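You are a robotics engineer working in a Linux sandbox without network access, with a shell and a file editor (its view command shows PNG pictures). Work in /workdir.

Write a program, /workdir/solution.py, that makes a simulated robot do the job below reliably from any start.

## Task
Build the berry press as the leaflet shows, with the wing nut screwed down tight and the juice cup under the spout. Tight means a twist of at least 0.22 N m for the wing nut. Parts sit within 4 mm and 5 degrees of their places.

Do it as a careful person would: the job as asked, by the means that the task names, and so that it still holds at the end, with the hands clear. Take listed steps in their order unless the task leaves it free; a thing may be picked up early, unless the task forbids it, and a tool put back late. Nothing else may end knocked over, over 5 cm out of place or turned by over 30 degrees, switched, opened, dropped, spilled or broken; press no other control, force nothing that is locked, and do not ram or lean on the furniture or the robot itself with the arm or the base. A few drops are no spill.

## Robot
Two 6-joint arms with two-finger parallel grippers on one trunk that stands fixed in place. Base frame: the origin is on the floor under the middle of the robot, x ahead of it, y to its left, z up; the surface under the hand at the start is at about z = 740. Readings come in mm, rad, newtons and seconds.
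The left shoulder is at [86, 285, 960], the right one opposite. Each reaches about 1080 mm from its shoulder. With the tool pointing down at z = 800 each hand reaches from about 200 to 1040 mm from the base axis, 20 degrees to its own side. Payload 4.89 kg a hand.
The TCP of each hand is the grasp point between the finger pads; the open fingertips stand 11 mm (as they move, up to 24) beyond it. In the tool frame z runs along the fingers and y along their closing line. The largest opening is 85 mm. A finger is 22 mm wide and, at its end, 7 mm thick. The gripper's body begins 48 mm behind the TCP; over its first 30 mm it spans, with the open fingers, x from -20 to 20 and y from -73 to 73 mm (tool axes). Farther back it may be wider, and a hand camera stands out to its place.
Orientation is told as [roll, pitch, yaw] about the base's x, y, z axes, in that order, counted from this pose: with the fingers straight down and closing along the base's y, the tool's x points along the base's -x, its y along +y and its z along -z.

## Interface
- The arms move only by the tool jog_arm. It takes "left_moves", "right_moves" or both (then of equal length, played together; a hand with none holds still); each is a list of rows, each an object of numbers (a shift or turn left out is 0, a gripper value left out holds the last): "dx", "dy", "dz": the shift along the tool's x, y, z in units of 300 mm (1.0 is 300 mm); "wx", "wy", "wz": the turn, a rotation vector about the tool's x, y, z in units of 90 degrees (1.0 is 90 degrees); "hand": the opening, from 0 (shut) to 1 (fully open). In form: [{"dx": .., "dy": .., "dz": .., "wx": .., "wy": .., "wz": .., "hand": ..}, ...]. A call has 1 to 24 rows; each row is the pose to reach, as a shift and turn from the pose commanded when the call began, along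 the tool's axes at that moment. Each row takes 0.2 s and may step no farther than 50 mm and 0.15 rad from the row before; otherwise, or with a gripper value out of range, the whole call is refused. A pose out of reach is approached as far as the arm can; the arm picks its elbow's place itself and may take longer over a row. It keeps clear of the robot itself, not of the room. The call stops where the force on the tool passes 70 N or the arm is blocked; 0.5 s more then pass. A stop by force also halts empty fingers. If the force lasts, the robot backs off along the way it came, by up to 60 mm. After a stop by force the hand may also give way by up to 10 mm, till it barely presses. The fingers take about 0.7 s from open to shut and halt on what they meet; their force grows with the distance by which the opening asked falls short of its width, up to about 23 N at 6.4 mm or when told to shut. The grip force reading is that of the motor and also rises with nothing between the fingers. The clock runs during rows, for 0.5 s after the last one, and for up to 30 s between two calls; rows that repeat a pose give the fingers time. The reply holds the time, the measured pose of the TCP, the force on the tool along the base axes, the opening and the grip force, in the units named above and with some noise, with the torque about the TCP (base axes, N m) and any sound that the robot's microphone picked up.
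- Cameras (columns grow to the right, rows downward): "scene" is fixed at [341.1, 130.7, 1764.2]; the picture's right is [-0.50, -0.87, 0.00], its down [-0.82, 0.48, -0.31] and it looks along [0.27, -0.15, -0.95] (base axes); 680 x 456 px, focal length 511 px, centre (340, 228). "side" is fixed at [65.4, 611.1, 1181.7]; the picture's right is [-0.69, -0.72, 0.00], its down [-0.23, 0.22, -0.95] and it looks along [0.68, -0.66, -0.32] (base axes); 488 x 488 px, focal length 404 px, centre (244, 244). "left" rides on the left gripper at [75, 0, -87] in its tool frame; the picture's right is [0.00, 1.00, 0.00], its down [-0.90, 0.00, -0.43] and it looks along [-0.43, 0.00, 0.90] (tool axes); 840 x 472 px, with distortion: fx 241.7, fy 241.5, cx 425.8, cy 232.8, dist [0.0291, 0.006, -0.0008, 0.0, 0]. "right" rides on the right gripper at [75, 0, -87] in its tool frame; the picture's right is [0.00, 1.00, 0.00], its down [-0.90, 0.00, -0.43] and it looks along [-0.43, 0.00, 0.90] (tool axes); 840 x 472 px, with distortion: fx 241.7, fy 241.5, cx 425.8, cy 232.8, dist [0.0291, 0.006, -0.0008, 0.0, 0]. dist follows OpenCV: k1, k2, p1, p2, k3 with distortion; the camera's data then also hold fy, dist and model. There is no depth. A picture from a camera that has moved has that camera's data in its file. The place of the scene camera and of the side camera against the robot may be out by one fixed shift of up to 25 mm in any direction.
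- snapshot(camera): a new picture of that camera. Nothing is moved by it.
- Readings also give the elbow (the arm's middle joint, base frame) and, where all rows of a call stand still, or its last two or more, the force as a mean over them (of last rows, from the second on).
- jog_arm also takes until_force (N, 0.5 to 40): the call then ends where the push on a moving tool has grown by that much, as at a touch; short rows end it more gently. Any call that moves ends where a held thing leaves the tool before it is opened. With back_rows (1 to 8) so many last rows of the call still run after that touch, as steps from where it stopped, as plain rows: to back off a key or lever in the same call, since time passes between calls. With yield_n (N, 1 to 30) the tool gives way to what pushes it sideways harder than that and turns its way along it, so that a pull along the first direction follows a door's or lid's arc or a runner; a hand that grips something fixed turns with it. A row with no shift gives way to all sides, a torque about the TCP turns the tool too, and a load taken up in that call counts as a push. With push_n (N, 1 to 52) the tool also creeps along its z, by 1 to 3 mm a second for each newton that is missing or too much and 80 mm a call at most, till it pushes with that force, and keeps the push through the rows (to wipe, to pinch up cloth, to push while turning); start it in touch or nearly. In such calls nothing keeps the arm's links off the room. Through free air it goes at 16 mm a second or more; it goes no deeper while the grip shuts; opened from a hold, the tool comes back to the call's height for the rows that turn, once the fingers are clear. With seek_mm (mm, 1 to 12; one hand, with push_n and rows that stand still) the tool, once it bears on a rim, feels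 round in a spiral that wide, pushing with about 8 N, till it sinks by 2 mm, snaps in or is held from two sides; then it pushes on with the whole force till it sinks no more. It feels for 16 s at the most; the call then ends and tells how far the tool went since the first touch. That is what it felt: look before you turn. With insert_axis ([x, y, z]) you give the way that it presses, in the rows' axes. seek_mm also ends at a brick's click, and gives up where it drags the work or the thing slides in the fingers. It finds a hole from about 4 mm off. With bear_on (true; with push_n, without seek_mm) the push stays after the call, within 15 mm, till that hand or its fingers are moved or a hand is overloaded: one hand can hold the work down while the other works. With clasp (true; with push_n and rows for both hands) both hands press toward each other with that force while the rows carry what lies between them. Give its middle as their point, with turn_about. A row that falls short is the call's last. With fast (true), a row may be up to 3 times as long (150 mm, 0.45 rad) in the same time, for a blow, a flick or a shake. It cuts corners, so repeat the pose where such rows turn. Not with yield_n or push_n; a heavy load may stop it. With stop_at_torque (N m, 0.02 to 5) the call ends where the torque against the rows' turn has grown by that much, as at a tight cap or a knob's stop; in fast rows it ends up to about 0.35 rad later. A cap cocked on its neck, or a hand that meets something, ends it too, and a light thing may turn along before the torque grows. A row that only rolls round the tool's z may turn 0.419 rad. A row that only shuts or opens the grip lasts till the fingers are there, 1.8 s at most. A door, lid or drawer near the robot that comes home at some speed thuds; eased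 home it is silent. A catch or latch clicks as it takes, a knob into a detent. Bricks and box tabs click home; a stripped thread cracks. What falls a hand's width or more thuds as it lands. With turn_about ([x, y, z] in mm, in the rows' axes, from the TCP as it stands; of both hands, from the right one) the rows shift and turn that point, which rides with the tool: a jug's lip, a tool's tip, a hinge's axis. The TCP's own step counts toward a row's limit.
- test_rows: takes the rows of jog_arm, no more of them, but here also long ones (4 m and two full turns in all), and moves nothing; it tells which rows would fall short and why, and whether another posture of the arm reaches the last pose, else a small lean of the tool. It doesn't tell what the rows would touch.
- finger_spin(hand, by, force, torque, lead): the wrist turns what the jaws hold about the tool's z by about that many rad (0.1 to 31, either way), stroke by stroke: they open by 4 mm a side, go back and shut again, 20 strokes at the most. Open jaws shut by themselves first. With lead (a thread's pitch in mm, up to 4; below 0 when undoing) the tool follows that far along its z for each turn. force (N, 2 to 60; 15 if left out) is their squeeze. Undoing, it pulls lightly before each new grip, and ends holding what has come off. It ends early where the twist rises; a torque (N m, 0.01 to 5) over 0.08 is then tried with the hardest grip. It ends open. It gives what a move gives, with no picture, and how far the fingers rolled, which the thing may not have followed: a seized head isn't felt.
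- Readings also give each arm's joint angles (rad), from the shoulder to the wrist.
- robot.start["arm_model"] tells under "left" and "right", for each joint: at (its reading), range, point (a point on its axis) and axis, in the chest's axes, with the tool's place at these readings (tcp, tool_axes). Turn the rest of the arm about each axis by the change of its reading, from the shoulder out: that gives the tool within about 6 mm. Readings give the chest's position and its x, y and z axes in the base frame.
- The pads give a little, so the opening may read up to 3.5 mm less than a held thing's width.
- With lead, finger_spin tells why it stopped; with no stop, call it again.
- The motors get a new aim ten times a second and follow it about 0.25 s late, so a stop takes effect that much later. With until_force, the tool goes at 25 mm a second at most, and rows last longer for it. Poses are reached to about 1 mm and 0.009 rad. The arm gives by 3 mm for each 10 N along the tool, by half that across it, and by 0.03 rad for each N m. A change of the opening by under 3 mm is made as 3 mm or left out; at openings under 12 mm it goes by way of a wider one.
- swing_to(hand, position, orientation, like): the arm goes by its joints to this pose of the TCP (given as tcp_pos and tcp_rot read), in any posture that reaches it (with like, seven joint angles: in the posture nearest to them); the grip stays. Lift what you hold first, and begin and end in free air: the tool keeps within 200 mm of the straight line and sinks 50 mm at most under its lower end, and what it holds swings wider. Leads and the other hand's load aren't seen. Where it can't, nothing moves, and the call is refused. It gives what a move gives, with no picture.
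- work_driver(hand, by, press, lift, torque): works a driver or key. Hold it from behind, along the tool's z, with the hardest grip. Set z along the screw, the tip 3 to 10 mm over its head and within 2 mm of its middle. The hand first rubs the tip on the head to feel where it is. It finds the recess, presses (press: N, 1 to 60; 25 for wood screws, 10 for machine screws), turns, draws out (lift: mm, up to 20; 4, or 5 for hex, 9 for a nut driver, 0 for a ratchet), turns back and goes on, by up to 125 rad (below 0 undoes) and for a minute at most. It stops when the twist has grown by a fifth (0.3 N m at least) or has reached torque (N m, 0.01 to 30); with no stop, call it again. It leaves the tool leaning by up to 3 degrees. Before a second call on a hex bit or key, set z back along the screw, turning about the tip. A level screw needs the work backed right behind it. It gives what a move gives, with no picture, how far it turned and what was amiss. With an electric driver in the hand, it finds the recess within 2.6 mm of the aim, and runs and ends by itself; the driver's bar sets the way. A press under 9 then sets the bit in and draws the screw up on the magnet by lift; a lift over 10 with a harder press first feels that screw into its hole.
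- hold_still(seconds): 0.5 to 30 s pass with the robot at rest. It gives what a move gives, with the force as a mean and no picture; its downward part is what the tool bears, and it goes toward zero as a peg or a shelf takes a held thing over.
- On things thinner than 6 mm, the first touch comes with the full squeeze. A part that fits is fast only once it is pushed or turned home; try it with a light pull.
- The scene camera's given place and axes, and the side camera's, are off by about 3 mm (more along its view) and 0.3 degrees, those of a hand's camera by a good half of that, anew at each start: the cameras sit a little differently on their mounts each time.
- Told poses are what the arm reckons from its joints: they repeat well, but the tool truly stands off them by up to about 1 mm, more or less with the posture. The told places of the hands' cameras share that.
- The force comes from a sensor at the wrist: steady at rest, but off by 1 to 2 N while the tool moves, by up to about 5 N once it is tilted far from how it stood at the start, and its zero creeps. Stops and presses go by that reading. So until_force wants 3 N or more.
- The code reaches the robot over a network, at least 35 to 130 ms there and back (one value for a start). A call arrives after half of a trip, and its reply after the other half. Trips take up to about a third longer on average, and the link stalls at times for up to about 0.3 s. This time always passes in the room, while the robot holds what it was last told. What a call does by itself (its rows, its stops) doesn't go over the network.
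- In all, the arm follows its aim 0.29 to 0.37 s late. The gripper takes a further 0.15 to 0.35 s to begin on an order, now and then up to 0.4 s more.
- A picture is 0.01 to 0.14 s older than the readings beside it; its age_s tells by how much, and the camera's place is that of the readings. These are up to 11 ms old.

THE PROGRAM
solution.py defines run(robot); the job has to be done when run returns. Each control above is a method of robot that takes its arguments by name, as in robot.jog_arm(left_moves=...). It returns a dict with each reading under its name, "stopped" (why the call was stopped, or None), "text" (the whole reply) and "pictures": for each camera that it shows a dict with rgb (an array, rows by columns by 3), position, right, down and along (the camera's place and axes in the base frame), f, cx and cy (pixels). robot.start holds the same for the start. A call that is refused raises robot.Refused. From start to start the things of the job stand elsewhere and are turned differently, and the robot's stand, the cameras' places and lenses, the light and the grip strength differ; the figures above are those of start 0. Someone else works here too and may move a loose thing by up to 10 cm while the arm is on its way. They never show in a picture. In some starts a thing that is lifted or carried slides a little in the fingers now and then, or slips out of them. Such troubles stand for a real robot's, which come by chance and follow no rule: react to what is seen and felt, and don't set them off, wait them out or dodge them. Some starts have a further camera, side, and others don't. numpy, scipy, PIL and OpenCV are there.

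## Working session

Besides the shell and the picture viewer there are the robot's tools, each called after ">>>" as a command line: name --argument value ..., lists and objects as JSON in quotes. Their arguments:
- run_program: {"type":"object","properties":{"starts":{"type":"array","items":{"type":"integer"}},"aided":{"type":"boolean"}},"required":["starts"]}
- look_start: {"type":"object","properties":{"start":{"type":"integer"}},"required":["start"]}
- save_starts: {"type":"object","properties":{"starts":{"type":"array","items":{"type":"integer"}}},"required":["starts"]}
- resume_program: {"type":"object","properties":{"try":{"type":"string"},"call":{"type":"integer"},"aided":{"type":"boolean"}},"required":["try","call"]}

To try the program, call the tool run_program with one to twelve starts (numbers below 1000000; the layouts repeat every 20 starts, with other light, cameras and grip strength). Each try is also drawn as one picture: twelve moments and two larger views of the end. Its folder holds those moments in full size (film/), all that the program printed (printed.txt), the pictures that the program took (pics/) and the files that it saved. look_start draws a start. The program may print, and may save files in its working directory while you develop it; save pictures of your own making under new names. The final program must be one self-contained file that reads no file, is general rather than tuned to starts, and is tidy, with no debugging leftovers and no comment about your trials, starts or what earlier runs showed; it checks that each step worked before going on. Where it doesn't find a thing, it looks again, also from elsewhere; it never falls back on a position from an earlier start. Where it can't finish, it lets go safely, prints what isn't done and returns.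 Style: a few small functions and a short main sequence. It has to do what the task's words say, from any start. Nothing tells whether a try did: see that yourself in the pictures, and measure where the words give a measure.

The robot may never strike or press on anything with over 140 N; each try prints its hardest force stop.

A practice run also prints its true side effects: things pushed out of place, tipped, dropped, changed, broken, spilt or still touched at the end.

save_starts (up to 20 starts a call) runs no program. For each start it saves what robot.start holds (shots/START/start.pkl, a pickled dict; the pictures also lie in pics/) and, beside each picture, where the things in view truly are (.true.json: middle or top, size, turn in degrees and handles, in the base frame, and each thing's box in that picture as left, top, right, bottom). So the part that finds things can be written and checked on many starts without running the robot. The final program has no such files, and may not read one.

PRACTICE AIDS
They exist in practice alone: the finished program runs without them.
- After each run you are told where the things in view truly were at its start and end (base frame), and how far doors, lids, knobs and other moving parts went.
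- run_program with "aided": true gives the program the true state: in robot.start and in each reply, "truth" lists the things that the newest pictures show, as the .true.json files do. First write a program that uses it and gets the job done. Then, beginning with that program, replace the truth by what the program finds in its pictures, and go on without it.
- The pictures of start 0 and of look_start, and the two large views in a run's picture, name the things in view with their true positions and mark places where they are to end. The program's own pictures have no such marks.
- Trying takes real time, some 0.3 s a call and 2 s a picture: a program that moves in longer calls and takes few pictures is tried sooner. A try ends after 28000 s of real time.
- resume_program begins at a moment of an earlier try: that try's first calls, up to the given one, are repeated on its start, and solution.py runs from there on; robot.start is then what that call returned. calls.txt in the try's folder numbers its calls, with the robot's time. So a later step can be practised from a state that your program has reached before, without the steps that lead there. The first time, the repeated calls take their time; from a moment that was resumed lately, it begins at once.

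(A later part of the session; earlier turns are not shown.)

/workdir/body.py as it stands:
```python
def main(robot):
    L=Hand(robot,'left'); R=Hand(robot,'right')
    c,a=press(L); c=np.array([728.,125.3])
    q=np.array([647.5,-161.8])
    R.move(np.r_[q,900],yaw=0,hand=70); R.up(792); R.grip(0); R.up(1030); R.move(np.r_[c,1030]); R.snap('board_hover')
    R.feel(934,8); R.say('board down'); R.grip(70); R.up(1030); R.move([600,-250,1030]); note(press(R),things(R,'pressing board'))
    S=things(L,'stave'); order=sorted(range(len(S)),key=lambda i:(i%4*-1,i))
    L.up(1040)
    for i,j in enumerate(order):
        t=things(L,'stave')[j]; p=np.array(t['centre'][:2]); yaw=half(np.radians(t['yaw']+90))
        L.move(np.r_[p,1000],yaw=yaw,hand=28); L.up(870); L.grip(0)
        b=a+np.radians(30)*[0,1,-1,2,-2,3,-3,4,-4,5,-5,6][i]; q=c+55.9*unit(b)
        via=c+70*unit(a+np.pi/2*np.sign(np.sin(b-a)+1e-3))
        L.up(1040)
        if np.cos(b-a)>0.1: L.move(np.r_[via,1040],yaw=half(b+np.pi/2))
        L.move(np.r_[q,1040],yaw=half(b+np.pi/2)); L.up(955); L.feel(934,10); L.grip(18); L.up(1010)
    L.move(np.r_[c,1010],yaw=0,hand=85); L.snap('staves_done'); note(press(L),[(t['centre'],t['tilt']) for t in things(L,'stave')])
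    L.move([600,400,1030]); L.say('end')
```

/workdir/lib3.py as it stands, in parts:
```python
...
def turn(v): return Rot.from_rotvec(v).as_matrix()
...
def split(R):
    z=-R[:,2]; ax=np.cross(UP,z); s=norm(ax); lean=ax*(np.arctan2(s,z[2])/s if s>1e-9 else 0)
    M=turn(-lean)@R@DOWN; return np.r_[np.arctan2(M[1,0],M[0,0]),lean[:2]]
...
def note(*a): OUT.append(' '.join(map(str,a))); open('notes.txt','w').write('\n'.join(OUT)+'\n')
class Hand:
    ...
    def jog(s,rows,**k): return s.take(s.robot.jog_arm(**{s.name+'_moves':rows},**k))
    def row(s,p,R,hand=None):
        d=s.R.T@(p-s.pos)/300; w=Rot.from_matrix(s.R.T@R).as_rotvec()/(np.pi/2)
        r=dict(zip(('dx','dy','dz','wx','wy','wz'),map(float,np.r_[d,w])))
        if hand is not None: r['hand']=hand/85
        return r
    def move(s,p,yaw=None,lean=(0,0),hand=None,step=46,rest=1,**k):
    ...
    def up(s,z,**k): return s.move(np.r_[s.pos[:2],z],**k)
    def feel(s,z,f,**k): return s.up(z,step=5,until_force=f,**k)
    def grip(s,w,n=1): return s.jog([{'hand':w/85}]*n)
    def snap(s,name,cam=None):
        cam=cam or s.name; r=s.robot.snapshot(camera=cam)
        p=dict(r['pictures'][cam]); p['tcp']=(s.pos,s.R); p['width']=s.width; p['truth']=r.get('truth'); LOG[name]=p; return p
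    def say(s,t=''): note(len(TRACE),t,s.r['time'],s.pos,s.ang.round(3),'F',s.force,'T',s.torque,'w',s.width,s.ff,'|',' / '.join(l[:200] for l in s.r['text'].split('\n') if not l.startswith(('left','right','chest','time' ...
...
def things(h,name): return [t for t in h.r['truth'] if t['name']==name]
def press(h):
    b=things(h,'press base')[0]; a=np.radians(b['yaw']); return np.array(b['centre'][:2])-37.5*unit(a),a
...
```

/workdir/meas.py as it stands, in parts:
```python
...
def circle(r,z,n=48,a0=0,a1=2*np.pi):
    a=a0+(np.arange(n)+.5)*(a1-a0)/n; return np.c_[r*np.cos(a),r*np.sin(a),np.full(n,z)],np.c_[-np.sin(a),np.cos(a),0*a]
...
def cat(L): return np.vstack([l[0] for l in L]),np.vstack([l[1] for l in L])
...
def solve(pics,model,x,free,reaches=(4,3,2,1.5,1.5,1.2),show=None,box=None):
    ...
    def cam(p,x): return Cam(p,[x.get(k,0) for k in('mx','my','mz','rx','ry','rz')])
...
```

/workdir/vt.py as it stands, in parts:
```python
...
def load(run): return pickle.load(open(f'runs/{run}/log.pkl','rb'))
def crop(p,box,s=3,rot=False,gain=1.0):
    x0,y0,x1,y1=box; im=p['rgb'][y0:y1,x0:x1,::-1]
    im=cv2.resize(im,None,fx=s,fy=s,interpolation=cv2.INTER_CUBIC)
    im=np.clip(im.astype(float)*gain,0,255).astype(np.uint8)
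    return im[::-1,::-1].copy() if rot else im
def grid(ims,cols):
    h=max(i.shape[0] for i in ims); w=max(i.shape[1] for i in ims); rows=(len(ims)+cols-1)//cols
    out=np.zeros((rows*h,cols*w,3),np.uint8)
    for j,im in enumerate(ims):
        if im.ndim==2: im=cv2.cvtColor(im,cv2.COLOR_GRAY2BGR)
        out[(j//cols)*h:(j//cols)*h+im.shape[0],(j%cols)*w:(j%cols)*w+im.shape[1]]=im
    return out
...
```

>>> run_program --starts '[0]' --aided true

```text
start 0: the program crashed; ended at 63 s after 31 calls; force stops 0; side effects: none; picture: runs/009_start0/film.png
truly, at the start (base frame, mm): press base middle [729.0, 88.0, 858.0], turned -89.0 degrees; stave middle [637.0, 408.0, 807.0], turned -90.0 degrees; stave middle [637.0, 362.0, 807.0], turned -90.0 degrees; stave middle [637.0, 317.0, 807.0], turned -90.0 degrees; stave middle [637.0, 272.0, 807.0], turned -90.0 degrees; stave middle [712.0, 408.0, 807.0], turned -90.0 degrees; stave middle [712.0, 362.0, 807.0], turned -90.0 degrees; stave middle [712.0, 317.0, 807.0], turned -90.0 degrees; stave middle [712.0, 272.0, 807.0], turned -90.0 degrees; stave middle [787.0, 408.0, 807.0], turned -90.0 degrees; stave middle [787.0, 362.0, 807.0], turned -90.0 degrees; stave middle [787.0, 317.0, 807.0], turned -90.0 degrees; stave middle [787.0, 272.0, 807.0], turned -90.0 degrees; hoop middle [784.0, -180.0, 761.0], turned -90.0 degrees; pressing board middle [647.0, -162.0, 769.0], turned -90.0 degrees; spacer block middle [599.0, -284.0, 766.0], turned -165.0 degrees
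truly, at the end (base frame, mm): press base middle [729.0, 88.0, 858.0], turned -89.0 degrees; stave middle [637.0, 408.0, 807.0], turned -90.0 degrees; stave middle [637.0, 363.0, 807.0], turned -90.0 degrees; stave middle [637.0, 318.0, 807.0], turned -90.0 degrees; stave middle [729.0, 70.0, 857.0], turned -89.0 degrees; stave middle [712.0, 408.0, 807.0], turned -90.0 degrees; stave middle [712.0, 363.0, 807.0], turned -90.0 degrees; stave middle [712.0, 318.0, 807.0], turned -90.0 degrees; stave middle [757.0, 77.0, 857.0], turned -59.0 degrees; stave middle [787.0, 407.0, 807.0], turned -90.0 degrees; stave middle [787.0, 362.0, 807.0], turned -90.0 degrees; stave middle [787.0, 317.0, 807.0], turned -90.0 degrees; stave middle [787.0, 272.0, 807.0], turned -90.0 degrees; hoop middle [784.0, -180.0, 761.0], turned -90.0 degrees; pressing board middle [729.0, 125.0, 841.0], turned -90.0 degrees; spacer block middle [599.0, -284.0, 766.0], turned -165.0 degrees
real 109 14:02:34
Traceback (most recent call last):
  File "solution.py", line 57, in run
    try: main(robot)
         ~~~~^^^^^^^
  File "solution.py", line 79, in main
    L.move(np.r_[q,1040],yaw=half(b+np.pi/2)); L.up(955); L.feel(934,10); L.grip(18); L.up(1010)
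                                                                                      ~~~~^^^^^^
  File "solution.py", line 48, in up
    def up(s,z,**k): return s.move(np.r_[s.pos[:2],z],**k)
                            ~~~~~~^^^^^^^^^^^^^^^^^^^^^^^^
  File "solution.py", line 46, in move
    if 'until_force' not in k: assert norm(p-s.pos)<5,(p,s.pos,r['text'])
                                      ^^^^^^^^^^^^^^^
AssertionError: (array([ 757.9,   76.6, 1010. ]), array([ 757.8,   76.7, 1005. ]), "time: 62.6\nleft_tcp_pos: [757.8, 76.7, 1005.0]\nleft_tcp_rot: [-0.002, 0.0, 0.538]\nleft_wrist_force: [0.2, -0.1, -0.2]\nleft_ft_torque: [0.02, 0.02, -0.02]\nleft_grip_width: 18.0\nleft_finger_force: 0.0\nleft_joint angles: [0.284, 0.705, 0.0, 0.96, 1.665, 1.571, 0.82]\nleft_elbow: [322.0, 336.1, 1284.1]\nright_tcp_pos: [599.3, -250.0, 1030.1]\nright_tcp_rot: [0.002, 0.0, 0.002]\nright_wrist_force: [0.4, -0.1, 0.3]\nright_ft_torque: [0.02, 0.06, 0.01]\nright_grip_width: 70.4\nright_finger_force: 0.0\nright_joint angles: [0.066, 0.171, 0.0, 1.676, 1.847, 1.569, 0.065]\nright_elbow: [130.9, -407.9, 1378.9]\nleft joints allow a turn about the tool's z of: [3.84, -2.094]\nchest position: [0.1, 0.1, 960.2]\nchest axes: [[1.0, 0.0, 0.0], [0.0, 1.0, 0.0], [0.0, 0.0, 1.0]]")
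```

```bash
cd /workdir && cat runs/009_start0/notes.txt; cat > tr.py <<'E'
import pickle,sys
T=pickle.load(open(f'runs/{sys.argv[1]}/trace.pkl','rb')); n=sys.argv[2]; a=int(sys.argv[3]); b=int(sys.argv[4]) if len(sys.argv)>4 else None
for i,r in list(enumerate(T))[a:b]: print(i,r['time'],r[n+'_tcp_pos'],r[n+'_tcp_rot'],'F',r[n+'_wrist_force'],'T',r[n+'_ft_torque'],r[n+'_grip_width'],r[n+'_finger_force'],' / '.join(l[:150] for l in r['text'].split('\n') if not l.startswith(('left','right','chest','time'))))
E
python3 tr.py 009_start0 left 14
```

```text
8 board down 17.1 [728.6 126.2 934.4] [ 0.     0.    -0.005] F [ 0.2 -0.3 -0.4] T [0.05 0.03 0.01] w 44.0 22.6 | 
(array([728.34553476, 125.49428857]), np.float64(-1.5533430342749532)) [{'name': 'pressing board', 'centre': [729.0, 125.0, 841.0], 'size': [98.0, 98.0, 34.0], 'yaw': -90.0, 'tilt': 0, 'foot_top_z': [824.0, 858.0]}]
14 30.0 [637.5, 272.4, 869.9] [-0.003, -0.001, 0.0] F [0.0, -0.1, 0.3] T [-0.01, -0.01, 0.0] 10.0 22.4 
15 32.2 [637.1, 271.7, 1040.2] [0.002, 0.0, 0.0] F [-0.1, 0.4, -0.2] T [-0.06, -0.03, -0.01] 10.0 22.7 
16 34.6 [797.7, 126.4, 1040.1] [-0.001, 0.0, 0.015] F [-0.4, 0.3, 0.0] T [-0.04, -0.06, -0.01] 10.0 22.6 
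17 36.3 [729.6, 69.6, 1040.1] [-0.001, -0.002, 0.017] F [0.3, -0.2, -0.3] T [0.04, 0.06, -0.01] 10.0 22.9 
18 38.1 [729.8, 69.5, 954.6] [-0.001, 0.0, 0.017] F [-0.1, 0.0, 0.0] T [-0.01, -0.01, 0.0] 10.0 22.6 
19 40.0 [729.8, 69.8, 934.3] [-0.001, -0.002, 0.017] F [0.1, -0.2, 0.3] T [0.03, 0.0, 0.0] 10.0 22.7 
20 41.4 [729.8, 69.8, 934.3] [-0.001, -0.002, 0.017] F [0.3, -0.1, 0.3] T [0.02, 0.04, -0.01] 18.0 0.0 
21 43.2 [729.9, 69.8, 1010.3] [0.001, 0.005, 0.017] F [0.2, 0.1, -0.2] T [0.01, 0.01, -0.01] 18.0 0.0 
22 45.5 [711.3, 272.7, 1000.1] [0.002, 0.0, 0.005] F [0.1, -0.5, 0.0] T [0.06, 0.0, 0.01] 28.0 0.1 
23 47.5 [711.6, 272.5, 869.5] [0.002, 0.0, 0.005] F [0.1, -0.1, 0.2] T [0.0, 0.02, 0.01] 28.0 0.1 
24 49.1 [711.6, 272.5, 869.4] [0.002, 0.0, 0.005] F [0.1, -0.1, 0.2] T [0.01, 0.02, 0.0] 10.0 23.0 
25 51.2 [711.1, 272.8, 1040.4] [0.002, 0.0, 0.005] F [0.1, 0.1, -0.5] T [-0.02, 0.02, -0.01] 10.0 23.0 
26 53.6 [797.2, 126.3, 1040.5] [0.0, 0.0, 0.538] F [-0.1, 0.3, 0.0] T [-0.05, -0.02, 0.01] 10.0 22.8 
27 55.4 [757.5, 77.3, 1040.3] [0.0, 0.0, 0.538] F [0.2, 0.5, -0.3] T [-0.06, 0.04, -0.01] 10.0 23.0 
28 57.1 [757.7, 77.2, 955.4] [-0.002, 0.0, 0.538] F [0.1, 0.1, -0.2] T [-0.01, 0.0, 0.0] 10.0 22.7 
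29 59.1 [757.9, 76.6, 938.6] [-0.002, 0.0, 0.536] F [-1.4, 0.5, 9.1] T [0.0, 0.13, -0.03] 10.0 23.1 
30 60.9 [757.9, 76.6, 938.6] [-0.002, 0.0, 0.538] F [-0.1, 0.2, 0.4] T [-0.02, -0.02, -0.01] 18.0 0.0 
31 62.6 [757.8, 76.7, 1005.0] [-0.002, 0.0, 0.538] F [0.2, -0.1, -0.2] T [0.02, 0.02, -0.02] 18.0 0.0 
```

```bash
cd /workdir && python3 - <<'E'
s=open('lib3.py').read()
s=s.replace("""        if 'until_force' not in k: assert norm(p-s.pos)<5,(p,s.pos,r['text'])
""","""        if not k:
            if norm(p-s.pos)>1.5: r=s.jog([s.row(*poses[-1])]*2)
            assert norm(p-s.pos)<5,(p,s.pos,r['text'])
""")
open('lib3.py','w').write(s)
E
cat lib3.py body.py > solution.py
```

```text
(no output)
```

>>> run_program --starts '[0]' --aided true

```text
start 0: the program ran to its end; ended at 263 s after 130 calls; force stops 0; side effects: none; picture: runs/010_start0/film.png
truly, at the start (base frame, mm): press base middle [729.0, 88.0, 858.0], turned -89.0 degrees; stave middle [637.0, 408.0, 807.0], turned -90.0 degrees; stave middle [637.0, 362.0, 807.0], turned -90.0 degrees; stave middle [637.0, 317.0, 807.0], turned -90.0 degrees; stave middle [637.0, 272.0, 807.0], turned -90.0 degrees; stave middle [712.0, 408.0, 807.0], turned -90.0 degrees; stave middle [712.0, 362.0, 807.0], turned -90.0 degrees; stave middle [712.0, 317.0, 807.0], turned -90.0 degrees; stave middle [712.0, 272.0, 807.0], turned -90.0 degrees; stave middle [787.0, 408.0, 807.0], turned -90.0 degrees; stave middle [787.0, 362.0, 807.0], turned -90.0 degrees; stave middle [787.0, 317.0, 807.0], turned -90.0 degrees; stave middle [787.0, 272.0, 807.0], turned -90.0 degrees; hoop middle [784.0, -180.0, 761.0], turned -90.0 degrees; pressing board middle [647.0, -162.0, 769.0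], turned -90.0 degrees; spacer block middle [599.0, -284.0, 766.0], turned -165.0 degrees
truly, at the end (base frame, mm): press base middle [729.0, 88.0, 858.0], turned -89.0 degrees; stave middle [756.0, 174.0, 857.0], turned -120.0 degrees; stave middle [673.0, 125.0, 857.0], turned -179.0 degrees; stave middle [778.0, 98.0, 857.0], turned -29.0 degrees; stave middle [729.0, 70.0, 857.0], turned -89.0 degrees; stave middle [700.0, 174.0, 857.0], turned -59.0 degrees; stave middle [777.0, 154.0, 857.0], turned -149.0 degrees; stave middle [681.0, 97.0, 857.0], turned -149.0 degrees; stave middle [757.0, 77.0, 857.0], turned -59.0 degrees; stave middle [728.0, 181.0, 857.0], turned -89.0 degrees; stave middle [680.0, 153.0, 857.0], turned -28.0 degrees; stave middle [784.0, 126.0, 857.0], turned -180.0 degrees; stave middle [701.0, 77.0, 857.0], turned -119.0 degrees; hoop middle [784.0, -180.0, 761.0], turned -90.0 degrees; pressing board middle [728.0, 125.0, 841.0], turned -90.0 degrees; spacer block middle [599.0, -284.0, 766.0], turned -165.0 degrees
real 453 14:11:48
```

```bash
cd /workdir && tail -3 runs/010_start0/calls.txt | cut -c1-200; python3 tr.py 010_start0 left 10 | grep -v "F \[-\?0\.[0-9], -\?0\.[0-9], -\?0\.[0-9]\]" | head -20; cat > body.py <<'E'
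def main(robot):
    L=Hand(robot,'left'); R=Hand(robot,'right')
    c=np.array([728.3,125.4]); q=np.array([784.2,-180.1]); off=np.array([0,-61.])
    R.move(np.r_[q+off,900],yaw=0,hand=40); R.up(800); R.up(783); R.grip(0); R.say('grip'); R.up(1020); R.snap('hoop_held'); note(things(R,'hoop'))
    R.move(np.r_[c+off,1020]); R.up(955); R.snap('hoop_hover'); note(things(R,'hoop'))
    R.feel(926,5); R.say('touch'); note(things(R,'hoop')); R.snap('hoop_touch')
    R.grip(30); R.say('open'); note(things(R,'hoop')); R.up(1010); R.move(np.r_[c,1010],hand=85); R.snap('hoop_done'); R.snap('side','side'); note(things(R,'hoop'),press(R))
E
cat lib3.py body.py > solution.py
```

```text
128 259.4 s snapshot
129 262.2 s jog_arm
130 263.3 s jog_arm
49 98.7 [777.1, 97.5, 939.0] [0.003, -0.001, 1.061] F [-1.1, -1.0, 9.6] T [-0.14, 0.11, 0.01] 10.0 22.4 
79 161.5 [672.0, 124.2, 933.6] [0.002, 0.005, -1.555] F [0.1, 1.8, -0.5] T [0.1, -0.03, -0.01] 10.0 23.0 
88 180.5 [776.9, 153.7, 934.4] [0.0, -0.002, -1.033] F [1.0, -0.9, -0.2] T [-0.08, -0.15, -0.02] 10.0 22.7 
106 217.9 [755.9, 174.0, 939.5] [0.0, -0.005, -0.504] F [0.4, -0.4, 1.2] T [0.03, -0.07, -0.01] 10.0 22.4 stopped in row 6 (left hand): the force on the tool changed by as much as was asked; the commanded pose now lies on the row's line, as far along as th
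124 253.7 [727.1, 182.2, 934.0] [0.0, -0.007, 0.016] F [2.0, -1.1, 0.8] T [0.01, -0.16, -0.01] 10.0 22.8 
```

>>> resume_program --try "runs/010_start0" --call 130 --aided true

```text
start 0: the program ran to its end; ended at 286 s after 17 calls; force stops 0; side effects: none; picture: runs/011_start0/film.png
truly, at the start (base frame, mm): press base middle [729.0, 88.0, 858.0], turned -89.0 degrees; stave middle [637.0, 408.0, 807.0], turned -90.0 degrees; stave middle [637.0, 362.0, 807.0], turned -90.0 degrees; stave middle [637.0, 317.0, 807.0], turned -90.0 degrees; stave middle [637.0, 272.0, 807.0], turned -90.0 degrees; stave middle [712.0, 408.0, 807.0], turned -90.0 degrees; stave middle [712.0, 362.0, 807.0], turned -90.0 degrees; stave middle [712.0, 317.0, 807.0], turned -90.0 degrees; stave middle [712.0, 272.0, 807.0], turned -90.0 degrees; stave middle [787.0, 408.0, 807.0], turned -90.0 degrees; stave middle [787.0, 362.0, 807.0], turned -90.0 degrees; stave middle [787.0, 317.0, 807.0], turned -90.0 degrees; stave middle [787.0, 272.0, 807.0], turned -90.0 degrees; hoop middle [784.0, -180.0, 761.0], turned -90.0 degrees; pressing board middle [647.0, -162.0, 769.0], turned -90.0 degrees; spacer block middle [599.0, -284.0, 766.0], turned -165.0 degrees
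truly, at the end (base frame, mm): press base middle [729.0, 88.0, 858.0], turned -89.0 degrees; stave middle [756.0, 174.0, 857.0], turned -120.0 degrees; stave middle [673.0, 125.0, 857.0], turned -179.0 degrees; stave middle [778.0, 98.0, 857.0], turned -29.0 degrees; stave middle [729.0, 71.0, 857.0], turned -89.0 degrees; stave middle [701.0, 173.0, 857.0], turned -59.0 degrees; stave middle [777.0, 154.0, 857.0], turned -149.0 degrees; stave middle [681.0, 97.0, 857.0], turned -149.0 degrees; stave middle [757.0, 77.0, 857.0], turned -59.0 degrees; stave middle [728.0, 181.0, 857.0], turned -89.0 degrees; stave middle [680.0, 153.0, 857.0], turned -29.0 degrees; stave middle [784.0, 126.0, 857.0], turned -180.0 degrees; stave middle [701.0, 77.0, 857.0], turned -119.0 degrees; hoop middle [729.0, 124.0, 906.0], turned -90.0 degrees; pressing board middle [728.0, 125.0, 841.0], turned -90.0 degrees; spacer block middle [599.0, -284.0, 766.0], turned -165.0 degrees
real 48 14:22:08
```

```bash
cd /workdir && cat runs/011_start0/notes.txt | cut -c1-330; cat > /tmp/a.py <<'E'
import sys; sys.path.insert(0,'/workdir')
from vt import *
l=load('011_start0')
cv2.imwrite('v/a.png',grid([crop(l[k],(250,100,750,400),1,True) for k in('hoop_held','hoop_hover','hoop_touch','hoop_done')],2))
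E
python3 /tmp/a.py
```

```text
6 grip 270.8 [ 783.8 -240.1  782.9] [ 0.002 -0.005 -0.   ] F [0.  0.1 1.1] T [-0.07  0.05  0.01] w 13.2 22.7 | 
[{'name': 'hoop', 'centre': [784.0, -180.0, 1000.0], 'size': [135.0, 135.0, 19.0], 'yaw': -90.0, 'tilt': 0, 'foot_top_z': [989.0, 1010.0]}]
[{'name': 'hoop', 'centre': [729.0, 124.0, 934.0], 'size': [135.0, 135.0, 19.0], 'yaw': -90.0, 'tilt': 0, 'foot_top_z': [924.0, 944.0]}]
11 STOPPED 281.1 [729.1  64.1 936.1] [0.002 0.002 0.002] F [-0.3 -0.1  1.5] T [-0.03 -0.02  0.01] w 13.2 22.8 | stopped in row 6 (right hand): the force on the tool changed by as much as was asked; the commanded pose now lies on the row's line, as far along as the tool got
11 touch 281.1 [729.1  64.1 936.1] [0.002 0.002 0.002] F [-0.3 -0.1  1.5] T [-0.03 -0.02  0.01] w 13.2 22.8 | stopped in row 6 (right hand): the force on the tool changed by as much as was asked; the commanded pose now lies on the row's line, as far along as the tool got
[{'name': 'hoop', 'centre': [730.0, 124.0, 915.0], 'size': [135.0, 135.0, 19.0], 'yaw': -90.0, 'tilt': 0, 'foot_top_z': [905.0, 926.0]}]
12 open 282.5 [728.9  64.2 936.1] [ 0.002 -0.004 -0.005] F [-0.1  0.   0.3] T [ 0.02 -0.01  0.02] w 29.6 0.1 | 
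[{'name': 'hoop', 'centre': [729.0, 124.0, 906.0], 'size': [135.0, 135.0, 19.0], 'yaw': -90.0, 'tilt': 0, 'foot_top_z': [896.0, 915.0]}]
[{'name': 'hoop', 'centre': [729.0, 124.0, 906.0], 'size': [135.0, 135.0, 19.0], 'yaw': -90.0, 'tilt': 0, 'foot_top_z': [896.0, 915.0]}] (array([728.34553476, 125.49428857]), np.float64(-1.5533430342749532))
```

View /workdir/v/a.png

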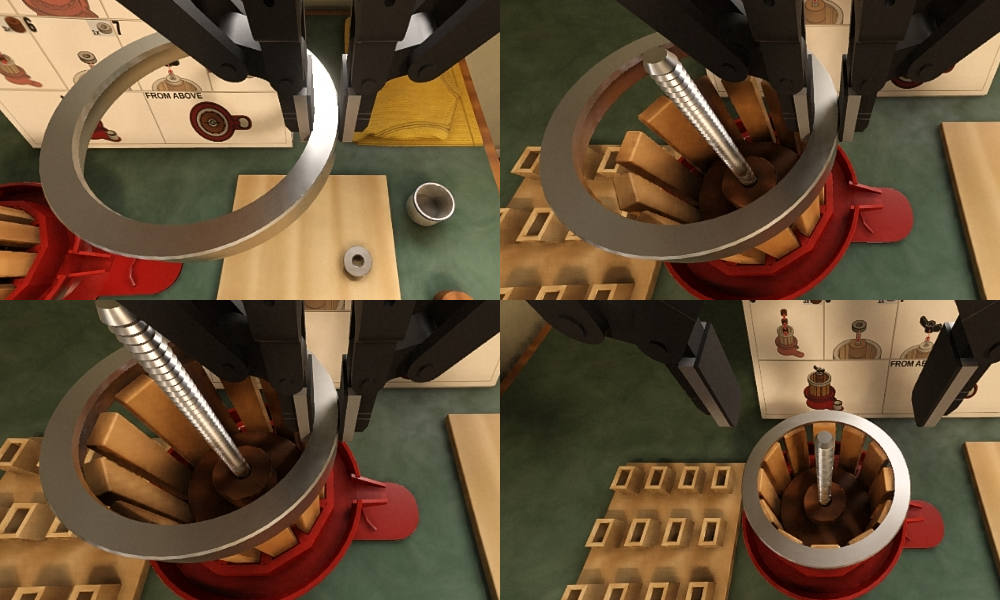

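```bash
cd /workdir && tail -2 runs/011_start0/calls.txt; cat > /tmp/a.py <<'E'
import sys; sys.path.insert(0,'/workdir')
from meas import *
l=load('004_start0'); l2=load('002_start0'); M=pickle.load(open('right0.pkl','rb'))
def m(x,cam):
    a=np.arctan2(cam.o[1]-x['y'],cam.o[0]-x['x'])
    P,T=cat([circle(23.5,0,40),circle(8.7,0,16),circle(6.9,-2.3,16),circle(24,-28,12,a-.9,a+.9)]); R=Rot.from_rotvec([x['a'],x['b'],0]).as_matrix()
    return P@R.T+[x['x'],x['y'],x['z']],T@R.T
y=solve([l2['tray5'],l['spacer0']],m,dict(M,x=578,y=-358,z=773,a=.25,b=0),['x','y','z','a','b'],reaches=(6,5,4,3,2,1.5,1.2),show='v/a.png')
y=solve([l2['tray1'],l2['tray4']],m,dict(M,x=674,y=-401,z=768,a=0,b=0),['x','y','z'],reaches=(4,3,2,1.5,1.2))
E
python3 /tmp/a.py
```

```text
146 286.1 s snapshot
147 286.2 s snapshot
x=578.1(0.07) y=-358.1(0.08) z=775.1(0.2) a=0.3199(0.004) b=0.01093(0.004) | med 0.38 161
x=675.8(0.05) y=-401.9(0.1) z=767(0.3) | med 0.48 157
```

View /workdir/v/a.png

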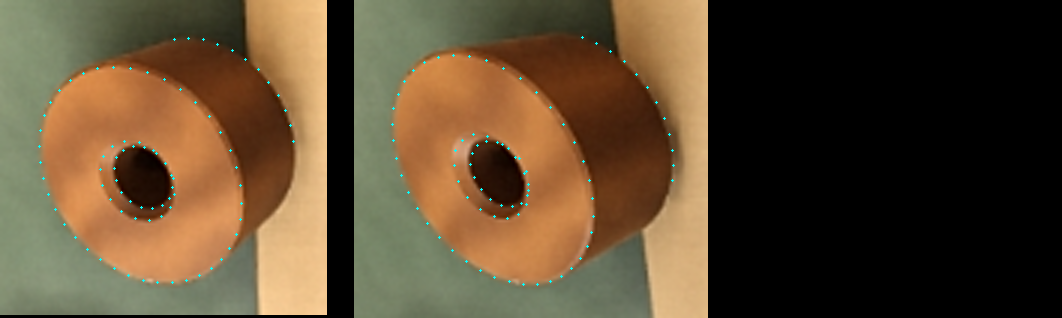

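```bash
cd /workdir && cat > body.py <<'E'
def main(robot):
    L=Hand(robot,'left'); R=Hand(robot,'right')
    c=np.array([728.3,125.4])
    def fit(name,z,yaw=0,w=62):
        R.up(1030,lean=R.ang[1:]); R.move(np.r_[c,1030],yaw=yaw); R.snap(name+'_hover'); R.feel(z,6); R.say(name); R.grip(w); R.up(1010); R.snap(name+'_done')
    R.move([599.6,-283.8,1010],yaw=0,hand=70); R.up(777); R.grip(0); R.say('g'); fit('s1',934); note(things(R,'spacer block'))
    R.move([675.8,-401.9,1010],yaw=0,hand=70); R.up(765); R.grip(0); R.say('g'); fit('s2',934)
    ax=turn([.32,.01,0])@UP; p=np.array([578.1,-358.1,775.1])
    R.move([578,-380,1010],yaw=np.pi/2,lean=(.32,.01),hand=70); R.move(p+60*ax,lean=(.32,.01)); R.move(p-3*ax,lean=(.32,.01)); R.grip(0); R.say('g'); fit('s3',934)
    R.move([734.4,-283.7,1010],yaw=0,hand=60); R.up(800); R.up(776); R.grip(0); R.say('g'); fit('w',960,w=50)
    R.move([567.3,-159.5,1010],yaw=np.pi/2,hand=50); R.up(800); R.up(778); R.grip(0); R.say('g'); R.up(1030); R.move(np.r_[c,1030],yaw=0); R.snap('n_hover')
    R.up(1012); R.feel(975,4); R.say('nut touch'); R.snap('n_touch'); R.snap('side','side'); note(R.j,R.r['text'].split('\n')[-3:],press(R))
E
cat lib3.py body.py > solution.py
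```

```text
(no output)
```

>>> resume_program --try "runs/011_start0" --call 145 --aided true

```text
start 0: the program ran to its end; ended at 400 s after 55 calls; force stops 0; side effects: bp nut is still touched; picture: runs/012_start0/film.png
truly, at the start (base frame, mm): press base middle [729.0, 88.0, 858.0], turned -89.0 degrees; stave middle [637.0, 408.0, 807.0], turned -90.0 degrees; stave middle [637.0, 362.0, 807.0], turned -90.0 degrees; stave middle [637.0, 317.0, 807.0], turned -90.0 degrees; stave middle [637.0, 272.0, 807.0], turned -90.0 degrees; stave middle [712.0, 408.0, 807.0], turned -90.0 degrees; stave middle [712.0, 362.0, 807.0], turned -90.0 degrees; stave middle [712.0, 317.0, 807.0], turned -90.0 degrees; stave middle [712.0, 272.0, 807.0], turned -90.0 degrees; stave middle [787.0, 408.0, 807.0], turned -90.0 degrees; stave middle [787.0, 362.0, 807.0], turned -90.0 degrees; stave middle [787.0, 317.0, 807.0], turned -90.0 degrees; stave middle [787.0, 272.0, 807.0], turned -90.0 degrees; hoop middle [784.0, -180.0, 761.0], turned -90.0 degrees; pressing board middle [647.0, -162.0, 769.0], turned -90.0 degrees; spacer block middle [599.0, -284.0, 766.0], turned -165.0 degrees
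truly, at the end (base frame, mm): press base middle [729.0, 88.0, 858.0], turned -89.0 degrees; stave middle [756.0, 174.0, 857.0], turned -120.0 degrees; stave middle [673.0, 125.0, 857.0], turned -179.0 degrees; stave middle [778.0, 98.0, 857.0], turned -29.0 degrees; stave middle [729.0, 71.0, 857.0], turned -89.0 degrees; stave middle [701.0, 173.0, 857.0], turned -60.0 degrees; stave middle [777.0, 154.0, 857.0], turned -149.0 degrees; stave middle [681.0, 97.0, 857.0], turned -149.0 degrees; stave middle [757.0, 77.0, 857.0], turned -59.0 degrees; stave middle [728.0, 181.0, 857.0], turned -89.0 degrees; stave middle [680.0, 153.0, 857.0], turned -29.0 degrees; stave middle [784.0, 126.0, 857.0], turned -180.0 degrees; stave middle [701.0, 77.0, 857.0], turned -119.0 degrees; hoop middle [729.0, 124.0, 906.0], turned -90.0 degrees; pressing board middle [728.0, 125.0, 841.0], turned -90.0 degrees; spacer block middle [728.0, 125.0, 872.0], turned -167.0 degrees
real 194 14:27:30
```

```bash
cd /workdir && cat runs/012_start0/notes.txt | cut -c1-250; cat > /tmp/a.py <<'E'
import sys; sys.path.insert(0,'/workdir')
from vt import *
l=load('012_start0')
cv2.imwrite('v/a.png',grid([crop(l[k],(330,170,530,370),1.4,True) for k in('s1_hover','s1_done','s3_hover','s3_done','w_hover','w_done','n_hover','n_touch')],4))
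E
python3 /tmp/a.py
```

```text
6 g 295.4 [ 600.2 -283.5  776.7] [-0.005 -0.    -0.004] F [ 0.  -0.2  0.8] T [ 0.05 -0.01  0.02] w 48.0 22.2 | 
9 s1 306.4 [728.5 125.9 933.7] [ 0.     0.004 -0.   ] F [ 0.4 -0.5  0.2] T [0.11 0.01 0.  ] w 48.0 22.6 | 
[{'name': 'spacer block', 'centre': [728.0, 125.0, 872.0], 'size': [48.0, 46.0, 28.0], 'yaw': -167.0, 'tilt': 0, 'foot_top_z': [858.0, 886.0]}]
14 g 317.9 [ 676.7 -400.9  765.3] [ 0.002  0.002 -0.005] F [ 0.5 -0.4  0.6] T [0.05 0.06 0.01] w 46.4 22.8 | 
17 s2 329.4 [729.1 125.7 934.5] [ 0.     0.003 -0.   ] F [-0.8 -0.6 -0.3] T [0.09 0.03 0.03] w 46.4 22.6 | 
23 g 342.5 [ 578.2 -357.1  772.5] [1.567 0.318 0.008] F [ 0.8 -0.5  0. ] T [0.07 0.08 0.07] w 47.6 22.9 | 
27 STOPPED 355.2 [728.8 125.4 939.9] [-0.002 -0.005 -0.002] F [-0.1  0.   1.2] T [ 0.08 -0.05  0.02] w 47.6 22.8 | stopped in row 21 (right hand): the force on the tool changed by as much as was asked; the commanded pose now lies on the row's line, a
27 s3 355.2 [728.8 125.4 939.9] [-0.002 -0.005 -0.002] F [-0.1  0.   1.2] T [ 0.08 -0.05  0.02] w 47.6 22.8 | stopped in row 21 (right hand): the force on the tool changed by as much as was asked; the commanded pose now lies on the row's line, as far
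33 g 367.7 [ 735.2 -282.9  775.8] [-0.001  0.002  0.002] F [ 0.7 -0.4  0.3] T [0.09 0.09 0.02] w 37.2 23.1 | 
36 STOPPED 377.2 [728.5 125.6 966. ] [-0.002  0.002 -0.002] F [0.6 0.  0.7] T [0.1  0.   0.02] w 37.2 22.5 | stopped in row 15 (right hand): the force on the tool changed by as much as was asked; the commanded pose now lies on the row's line, as far 
36 w 377.2 [728.5 125.6 966. ] [-0.002  0.002 -0.002] F [0.6 0.  0.7] T [0.1  0.   0.02] w 37.2 22.5 | stopped in row 15 (right hand): the force on the tool changed by as much as was asked; the commanded pose now lies on the row's line, as far along 
42 g 389.5 [ 567.1 -158.7  778. ] [ 1.569 -0.002  0.   ] F [ 0.  -0.4  0.5] T [0.08 0.03 0.03] w 24.8 23.3 | 
46 STOPPED 399.7 [728.6 126.  988. ] [ 0.002  0.004 -0.005] F [-0.7 -0.5  0.7] T [ 0.12 -0.06  0.02] w 24.8 22.7 | stopped in row 8 (right hand): the force on the tool changed by as much as was asked; the commanded pose now lies on the row's line, as
46 nut touch 399.7 [728.6 126.  988. ] [ 0.002  0.004 -0.005] F [-0.7 -0.5  0.7] T [ 0.12 -0.06  0.02] w 24.8 22.7 | stopped in row 8 (right hand): the force on the tool changed by as much as was asked; the commanded pose now lies on the row's line, 
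[0.529, 1.019, 0.0, 0.433, 1.459, 1.571, 0.527] ['chest position: [0.1, 0.1, 960.2]', 'chest axes: [[1.0, 0.0, 0.0], [0.0, 1.0, 0.0], [0.0, 0.0, 1.0]]', "stopped in row 8 (right hand): the force on the tool changed by as much as was asked; the comman
```

View /workdir/v/a.png

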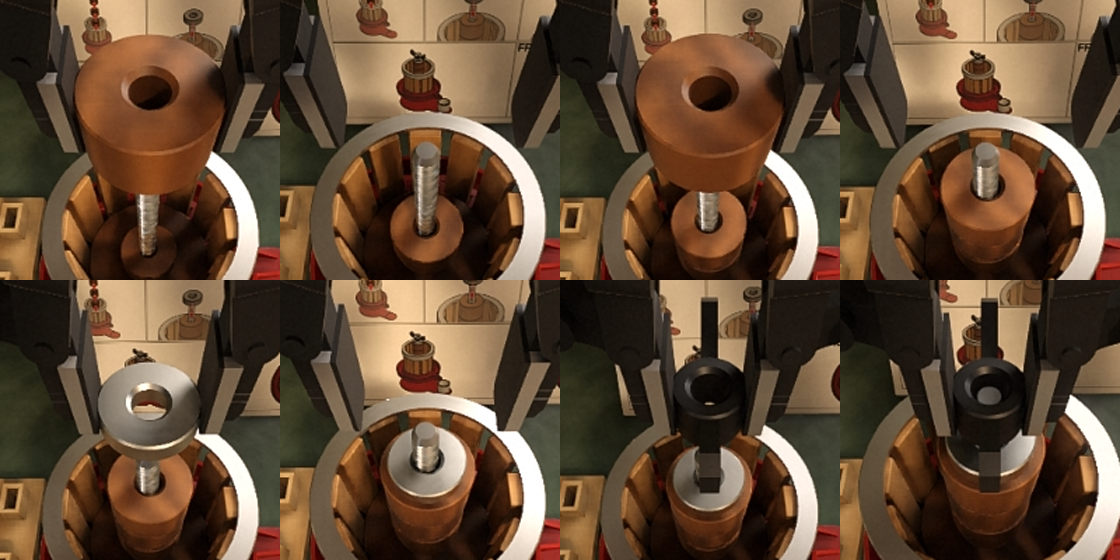

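```bash
cd /workdir && tail -4 runs/012_start0/calls.txt; cat > body.py <<'E'
def main(robot):
    L=Hand(robot,'left'); R=Hand(robot,'right')
    def roll(a,n,**k): return R.jog([{'wz':a*(i+1)/n/(np.pi/2)} for i in range(n)],**k)
    R.jog([{}]*2,push_n=4); R.say('push')
    for i in range(4): roll(np.pi/4,3,push_n=4,stop_at_torque=.15); R.say('roll')
    note(press(R))
    for k in range(4):
        R.grip(85); roll(-np.pi,9); R.say('back'); R.grip(0); R.say('grip')
        for i in range(2):
            r=roll(np.pi/2,6,push_n=4,stop_at_torque=.15); R.say('roll'); note(things(R,'press base')[0]['yaw'])
            if r['stopped']: R.snap('stop'); return
E
cat lib3.py body.py > solution.py
```

```text
197 397.6 s jog_arm
198 399.7 s jog_arm
199 399.8 s snapshot
200 399.9 s snapshot
```

>>> resume_program --try "runs/012_start0" --call 198 --aided true

```text
start 0: the program ran to its end; ended at 448 s after 25 calls; force stops 0; side effects: bp nut is still touched; picture: runs/013_start0/film.png
truly, at the start (base frame, mm): press base middle [729.0, 88.0, 858.0], turned -89.0 degrees; stave middle [637.0, 408.0, 807.0], turned -90.0 degrees; stave middle [637.0, 362.0, 807.0], turned -90.0 degrees; stave middle [637.0, 317.0, 807.0], turned -90.0 degrees; stave middle [637.0, 272.0, 807.0], turned -90.0 degrees; stave middle [712.0, 408.0, 807.0], turned -90.0 degrees; stave middle [712.0, 362.0, 807.0], turned -90.0 degrees; stave middle [712.0, 317.0, 807.0], turned -90.0 degrees; stave middle [712.0, 272.0, 807.0], turned -90.0 degrees; stave middle [787.0, 408.0, 807.0], turned -90.0 degrees; stave middle [787.0, 362.0, 807.0], turned -90.0 degrees; stave middle [787.0, 317.0, 807.0], turned -90.0 degrees; stave middle [787.0, 272.0, 807.0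], turned -90.0 degrees; hoop middle [784.0, -180.0, 761.0], turned -90.0 degrees; pressing board middle [647.0, -162.0, 769.0], turned -90.0 degrees; spacer block middle [599.0, -284.0, 766.0], turned -165.0 degrees
truly, at the end (base frame, mm): press base middle [729.0, 88.0, 858.0], turned -89.0 degrees; stave middle [756.0, 174.0, 857.0], turned -120.0 degrees; stave middle [673.0, 125.0, 857.0], turned -179.0 degrees; stave middle [778.0, 98.0, 857.0], turned -29.0 degrees; stave middle [729.0, 71.0, 857.0], turned -89.0 degrees; stave middle [701.0, 173.0, 857.0], turned -59.0 degrees; stave middle [777.0, 154.0, 857.0], turned -149.0 degrees; stave middle [681.0, 97.0, 857.0], turned -149.0 degrees; stave middle [757.0, 77.0, 857.0], turned -59.0 degrees; stave middle [728.0, 181.0, 857.0], turned -89.0 degrees; stave middle [680.0, 153.0, 857.0], turned -29.0 degrees; stave middle [784.0, 126.0, 857.0], turned -180.0 degrees; stave middle [701.0, 77.0, 857.0], turned -119.0 degrees; hoop middle [729.0, 124.0, 906.0], turned -90.0 degrees; pressing board middle [728.0, 125.0, 841.0], turned -90.0 degrees; spacer block middle [728.0, 125.0, 872.0], turned -167.0 degrees
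real 123 14:33:46
```

```bash
cd /workdir && cat runs/013_start0/notes.txt | cut -c1-250
```

```text
3 push 400.9 [728.5 126.1 987.7] [ 0.002  0.005 -0.005] F [2.2 2.5 2.1] T [ 0.07 -0.01  0.01] w 24.8 23.1 | 
4 roll 402.2 [728.4 125.9 987.5] [-0.778  0.002 -0.005] F [2.3 2.7 3.9] T [0.1  0.05 0.06] w 24.8 23.1 | 
5 roll 403.6 [728.2 125.8 987.3] [-1.569  0.    -0.003] F [-0.1  0.2  3.2] T [0.06 0.   0.06] w 24.8 22.3 | 
6 roll 405.0 [727.9 126.1 987.3] [-2.353 -0.003 -0.   ] F [-2.2  0.8  2.9] T [ 0.1  -0.01  0.06] w 24.8 22.3 | 
7 roll 406.0 [727.8 126.1 987.2] [-2.529e+00 -2.000e-03 -1.000e-03] F [0.6 3.8 2.9] T [0.14 0.   0.06] w 24.8 22.2 | 
(array([728.34553476, 125.49428857]), np.float64(-1.5533430342749532))
9 back 410.9 [728.8 125.5 986.2] [ 0.602  0.003 -0.004] F [ 0.  -0.6  0.4] T [ 0.12 -0.01  0.02] w 85.2 0.1 | 
10 grip 412.7 [728.1 126.5 986.3] [ 0.602  0.004 -0.003] F [-1.2  2.   0.8] T [0.14 0.02 0.03] w 24.8 22.3 | 
11 roll 414.6 [728.1 126.3 985.9] [-0.961  0.003 -0.004] F [0.3 3.7 3.7] T [0.09 0.08 0.05] w 24.8 22.4 | 
-89.0
12 roll 416.6 [727.9 126.2 985.5] [-2.531e+00  1.000e-03 -5.000e-03] F [-0.3  3.5  3.6] T [0.11 0.03 0.05] w 24.8 23.0 | 
-89.0
14 back 421.3 [728.6 125.  983.9] [ 0.604  0.002 -0.003] F [ 0.  -0.7  0.5] T [0.13 0.   0.02] w 85.2 0.1 | 
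15 grip 423.1 [728.  126.2 983.7] [ 0.605  0.004 -0.001] F [-1.1  2.   0.8] T [0.14 0.07 0.02] w 24.8 22.6 | 
16 roll 425.1 [728.  126.4 983.3] [-0.962  0.006 -0.002] F [0.7 4.  3.7] T [0.09 0.09 0.06] w 24.8 23.1 | 
-89.0
17 roll 427.0 [728.3 126.3 983. ] [-2.529  0.004 -0.006] F [0.3 4.1 4.4] T [ 0.08 -0.01  0.05] w 24.8 22.9 | 
-89.0
19 back 431.8 [728.5 125.2 981.3] [0.608 0.005 0.001] F [ 0.1 -1.   0.5] T [0.16 0.02 0.01] w 84.8 0.0 | 
20 grip 433.6 [728.1 125.9 981.3] [0.604 0.007 0.002] F [-1.2  1.5  0.4] T [0.2  0.06 0.03] w 24.8 22.7 | 
21 roll 435.6 [728.  126.1 980.8] [-0.963  0.004 -0.002] F [0.8 4.4 4.2] T [0.06 0.03 0.04] w 24.8 22.3 | 
-89.0
22 roll 437.5 [728.2 126.1 980.5] [-2.529e+00  2.000e-03 -3.000e-03] F [0.7 4.4 3.9] T [0.04 0.04 0.04] w 24.8 22.5 | 
-89.0
24 back 442.2 [728.7 125.1 978.7] [ 0.602  0.003 -0.001] F [ 0.  -0.5  0.5] T [0.09 0.01 0.01] w 85.2 0.0 | 
25 grip 444.0 [728.1 126.1 978.8] [0.602 0.004 0.001] F [-1.   1.8  0.6] T [0.14 0.06 0.02] w 24.8 22.8 | 
26 roll 445.9 [728.1 126.3 978.4] [-0.965  0.001 -0.002] F [0.2 4.5 3.4] T [0.03 0.03 0.06] w 24.8 23.0 | 
-89.0
27 roll 447.9 [728.1 126.2 977.8] [-2.529  0.003 -0.   ] F [-0.1  4.2  3.8] T [0.06 0.02 0.05] w 24.8 22.7 | 
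-89.0
```

```bash
cd /workdir && tail -1 runs/013_start0/calls.txt; cat > body.py <<'E'
def main(robot):
    L=Hand(robot,'left'); R=Hand(robot,'right')
    def roll(a,n,lead=1.75,**k): return R.jog([{'wz':a*(i+1)/n/(np.pi/2),'dz':lead*a*(i+1)/n/2/np.pi/300} for i in range(n)],**k)
    z=984.5
    for k in range(9):
        R.grip(85); R.move([728.4,125.3,z],yaw=R.ang[0]+np.pi); R.say('back'); R.grip(0); R.say('grip')
        r=roll(np.pi,12,stop_at_torque=.12); R.say('roll'); note(things(R,'press base')[0]['yaw']); z-=.875
        if r['stopped']: R.snap('stop'); return
E
cat lib3.py body.py > solution.py
```

```text
223 447.9 s jog_arm
```

>>> resume_program --try "runs/013_start0" --call 223 --aided true

```text
start 0: the program ran to its end; ended at 563 s after 41 calls; force stops 0; side effects: bp nut is still touched; picture: runs/014_start0/film.png
truly, at the start (base frame, mm): press base middle [729.0, 88.0, 858.0], turned -89.0 degrees; stave middle [637.0, 408.0, 807.0], turned -90.0 degrees; stave middle [637.0, 362.0, 807.0], turned -90.0 degrees; stave middle [637.0, 317.0, 807.0], turned -90.0 degrees; stave middle [637.0, 272.0, 807.0], turned -90.0 degrees; stave middle [712.0, 408.0, 807.0], turned -90.0 degrees; stave middle [712.0, 362.0, 807.0], turned -90.0 degrees; stave middle [712.0, 317.0, 807.0], turned -90.0 degrees; stave middle [712.0, 272.0, 807.0], turned -90.0 degrees; stave middle [787.0, 408.0, 807.0], turned -90.0 degrees; stave middle [787.0, 362.0, 807.0], turned -90.0 degrees; stave middle [787.0, 317.0, 807.0], turned -90.0 degrees; stave middle [787.0, 272.0, 807.0], turned -90.0 degrees; hoop middle [784.0, -180.0, 761.0], turned -90.0 degrees; pressing board middle [647.0, -162.0, 769.0], turned -90.0 degrees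; spacer block middle [599.0, -284.0, 766.0], turned -165.0 degrees
truly, at the end (base frame, mm): press base middle [729.0, 88.0, 858.0], turned -89.0 degrees; stave middle [756.0, 174.0, 857.0], turned -120.0 degrees; stave middle [673.0, 125.0, 857.0], turned -179.0 degrees; stave middle [778.0, 98.0, 857.0], turned -29.0 degrees; stave middle [729.0, 71.0, 857.0], turned -89.0 degrees; stave middle [701.0, 173.0, 857.0], turned -59.0 degrees; stave middle [777.0, 154.0, 857.0], turned -149.0 degrees; stave middle [681.0, 97.0, 857.0], turned -149.0 degrees; stave middle [757.0, 77.0, 857.0], turned -59.0 degrees; stave middle [728.0, 181.0, 857.0], turned -89.0 degrees; stave middle [680.0, 153.0, 857.0], turned -29.0 degrees; stave middle [785.0, 126.0, 857.0], turned -180.0 degrees; stave middle [701.0, 77.0, 857.0], turned -119.0 degrees; hoop middle [729.0, 124.0, 906.0], turned -90.0 degrees; pressing board middle [728.0, 125.0, 841.0], turned -90.0 degrees; spacer block middle [728.0, 125.0, 872.0], turned -167.0 degrees
real 245 14:41:56
```

```bash
cd /workdir && cat runs/014_start0/notes.txt | cut -c1-300; tail -3 runs/014_start0/calls.txt
```

```text
5 back 457.4 [728.4 125.2 984.2] [ 0.611 -0.002  0.003] F [-0.1 -0.9  0. ] T [ 0.15 -0.03  0.01] w 85.2 0.1 | 
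6 grip 459.1 [727.6 126.1 984.1] [0.611 0.001 0.004] F [-1.2  1.4  0.7] T [0.24 0.07 0.04] w 24.8 22.5 | 
7 roll 462.3 [728.4 126.3 983.2] [-2.527  0.003 -0.   ] F [0.3 4.2 0.2] T [ 0.31 -0.11  0.06] w 24.8 22.8 | 
-89.0
10 back 471.8 [728.5 125.9 983.3] [ 0.605 -0.001 -0.003] F [ 0.1 -0.6  0.3] T [0.11 0.01 0.01] w 85.2 0.0 | 
11 grip 473.6 [728.3 126.2 983.3] [ 0.605 -0.001 -0.003] F [-1.1  0.5  0.6] T [ 0.15 -0.03  0.  ] w 24.8 23.3 | 
12 roll 477.1 [728.  126.1 982.7] [-2.529e+00  1.000e-03  3.000e-03] F [-2.5  0.3  0.6] T [0.28 0.2  0.04] w 24.8 22.9 | 
-89.0
15 back 486.6 [728.3 125.3 982.4] [ 0.609 -0.007  0.003] F [-0.2 -0.2  0.1] T [ 0.04 -0.03  0.  ] w 84.8 0.1 | 
16 grip 488.4 [727.9 126.  982.7] [ 0.609 -0.006  0.005] F [-1.3  1.8  0.8] T [0.12 0.04 0.01] w 24.8 22.7 | 
17 roll 491.5 [728.5 126.3 981.6] [-2.531e+00  2.000e-03  1.000e-03] F [1.  2.7 0.2] T [ 0.06 -0.05  0.04] w 24.8 23.3 | 
-89.0
20 back 500.6 [728.2 125.4 982.4] [ 0.606 -0.003  0.004] F [-0.2 -0.2 -0.1] T [ 0.04 -0.03  0.  ] w 85.2 0.0 | 
21 grip 502.4 [727.9 125.9 982.4] [ 0.607 -0.001  0.005] F [-1.6  1.7  0.2] T [ 0.13 -0.01  0.01] w 24.8 23.0 | 
22 roll 505.8 [728.7 126.3 981.6] [-2.529e+00  2.000e-03  2.000e-03] F [-1.1  4.2  1.2] T [-0.02  0.01  0.04] w 24.8 22.9 | 
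-89.0
25 back 515.3 [728.5 125.5 980.3] [ 0.611 -0.004  0.002] F [-0.5 -0.8  0.3] T [ 0.12 -0.09  0.01] w 84.8 0.0 | 
26 grip 517.1 [728.3 126.  981.2] [ 0.611 -0.002  0.003] F [-1.1  1.9  1. ] T [0.07 0.07 0.02] w 24.8 22.7 | 
27 roll 520.3 [728.5 126.2 980.4] [-2.527e+00 -1.000e-03  5.000e-03] F [-2.6  1.6  2.7] T [0.2  0.12 0.04] w 24.8 22.7 | 
-89.0
30 back 529.4 [728.3 125.5 980.1] [ 0.611 -0.003 -0.002] F [-0.4 -0.6  0.3] T [ 0.1  -0.05  0.02] w 85.2 0.1 | 
31 grip 531.0 [728.  126.2 980.3] [ 0.611 -0.002 -0.001] F [-1.4  1.6  0.2] T [ 0.09 -0.05  0.01] w 24.8 22.8 | 
32 roll 534.5 [728.4 126.2 979.4] [-2.529e+00  2.000e-03  2.000e-03] F [-0.4  3.9  0.4] T [0.16 0.01 0.04] w 24.8 22.8 | 
-89.0
35 back 544.2 [728.6 125.  979.6] [0.611 0.    0.003] F [-0.3  0.   0.4] T [ 0.   -0.04  0.01] w 85.2 0.1 | 
36 grip 546.2 [727.9 125.8 979.9] [0.611 0.001 0.003] F [-1.5  2.8  2. ] T [ 0.01 -0.1   0.03] w 24.8 22.7 | 
37 roll 549.3 [728.7 126.3 978.8] [-2.524e+00  2.000e-03  5.000e-03] F [-1.2  2.9  2.5] T [ 0.18 -0.13  0.05] w 24.8 23.2 | 
-89.0
40 back 559.0 [728.2 125.4 978.6] [0.616 0.007 0.001] F [-0.5 -0.1  0.3] T [ 0.04 -0.08  0.02] w 85.2 0.0 | 
41 grip 560.8 [727.9 125.8 978.7] [0.616 0.007 0.002] F [-1.6  1.8  0.2] T [ 0.04 -0.09  0.04] w 24.8 22.5 | 
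42 roll 562.4 [728.5 125.9 978.4] [-0.298  0.008 -0.   ] F [ 0.8 -0.9  1.6] T [ 0.22 -0.04 -0.13] w 24.8 22.3 | stopped in row 6 (right hand): the torque grew by the amount asked; the commanded pose is now the measured one
-89.0
262 560.8 s jog_arm
263 562.4 s jog_arm
264 562.5 s snapshot
```

```bash
cd /workdir && cat > body.py <<'E'
def main(robot):
    L=Hand(robot,'left'); R=Hand(robot,'right')
    for k in range(16):
        R.jog([{'wz':.025/(np.pi/2)}]*2); R.say('step'); note(things(R,'press base')[0]['yaw'],things(R,'spacer block')[0]['yaw'],things(R,'pressing board')[0]['yaw'])
    R.snap('stop')
E
cat lib3.py body.py > solution.py
```

```text
(no output)
```

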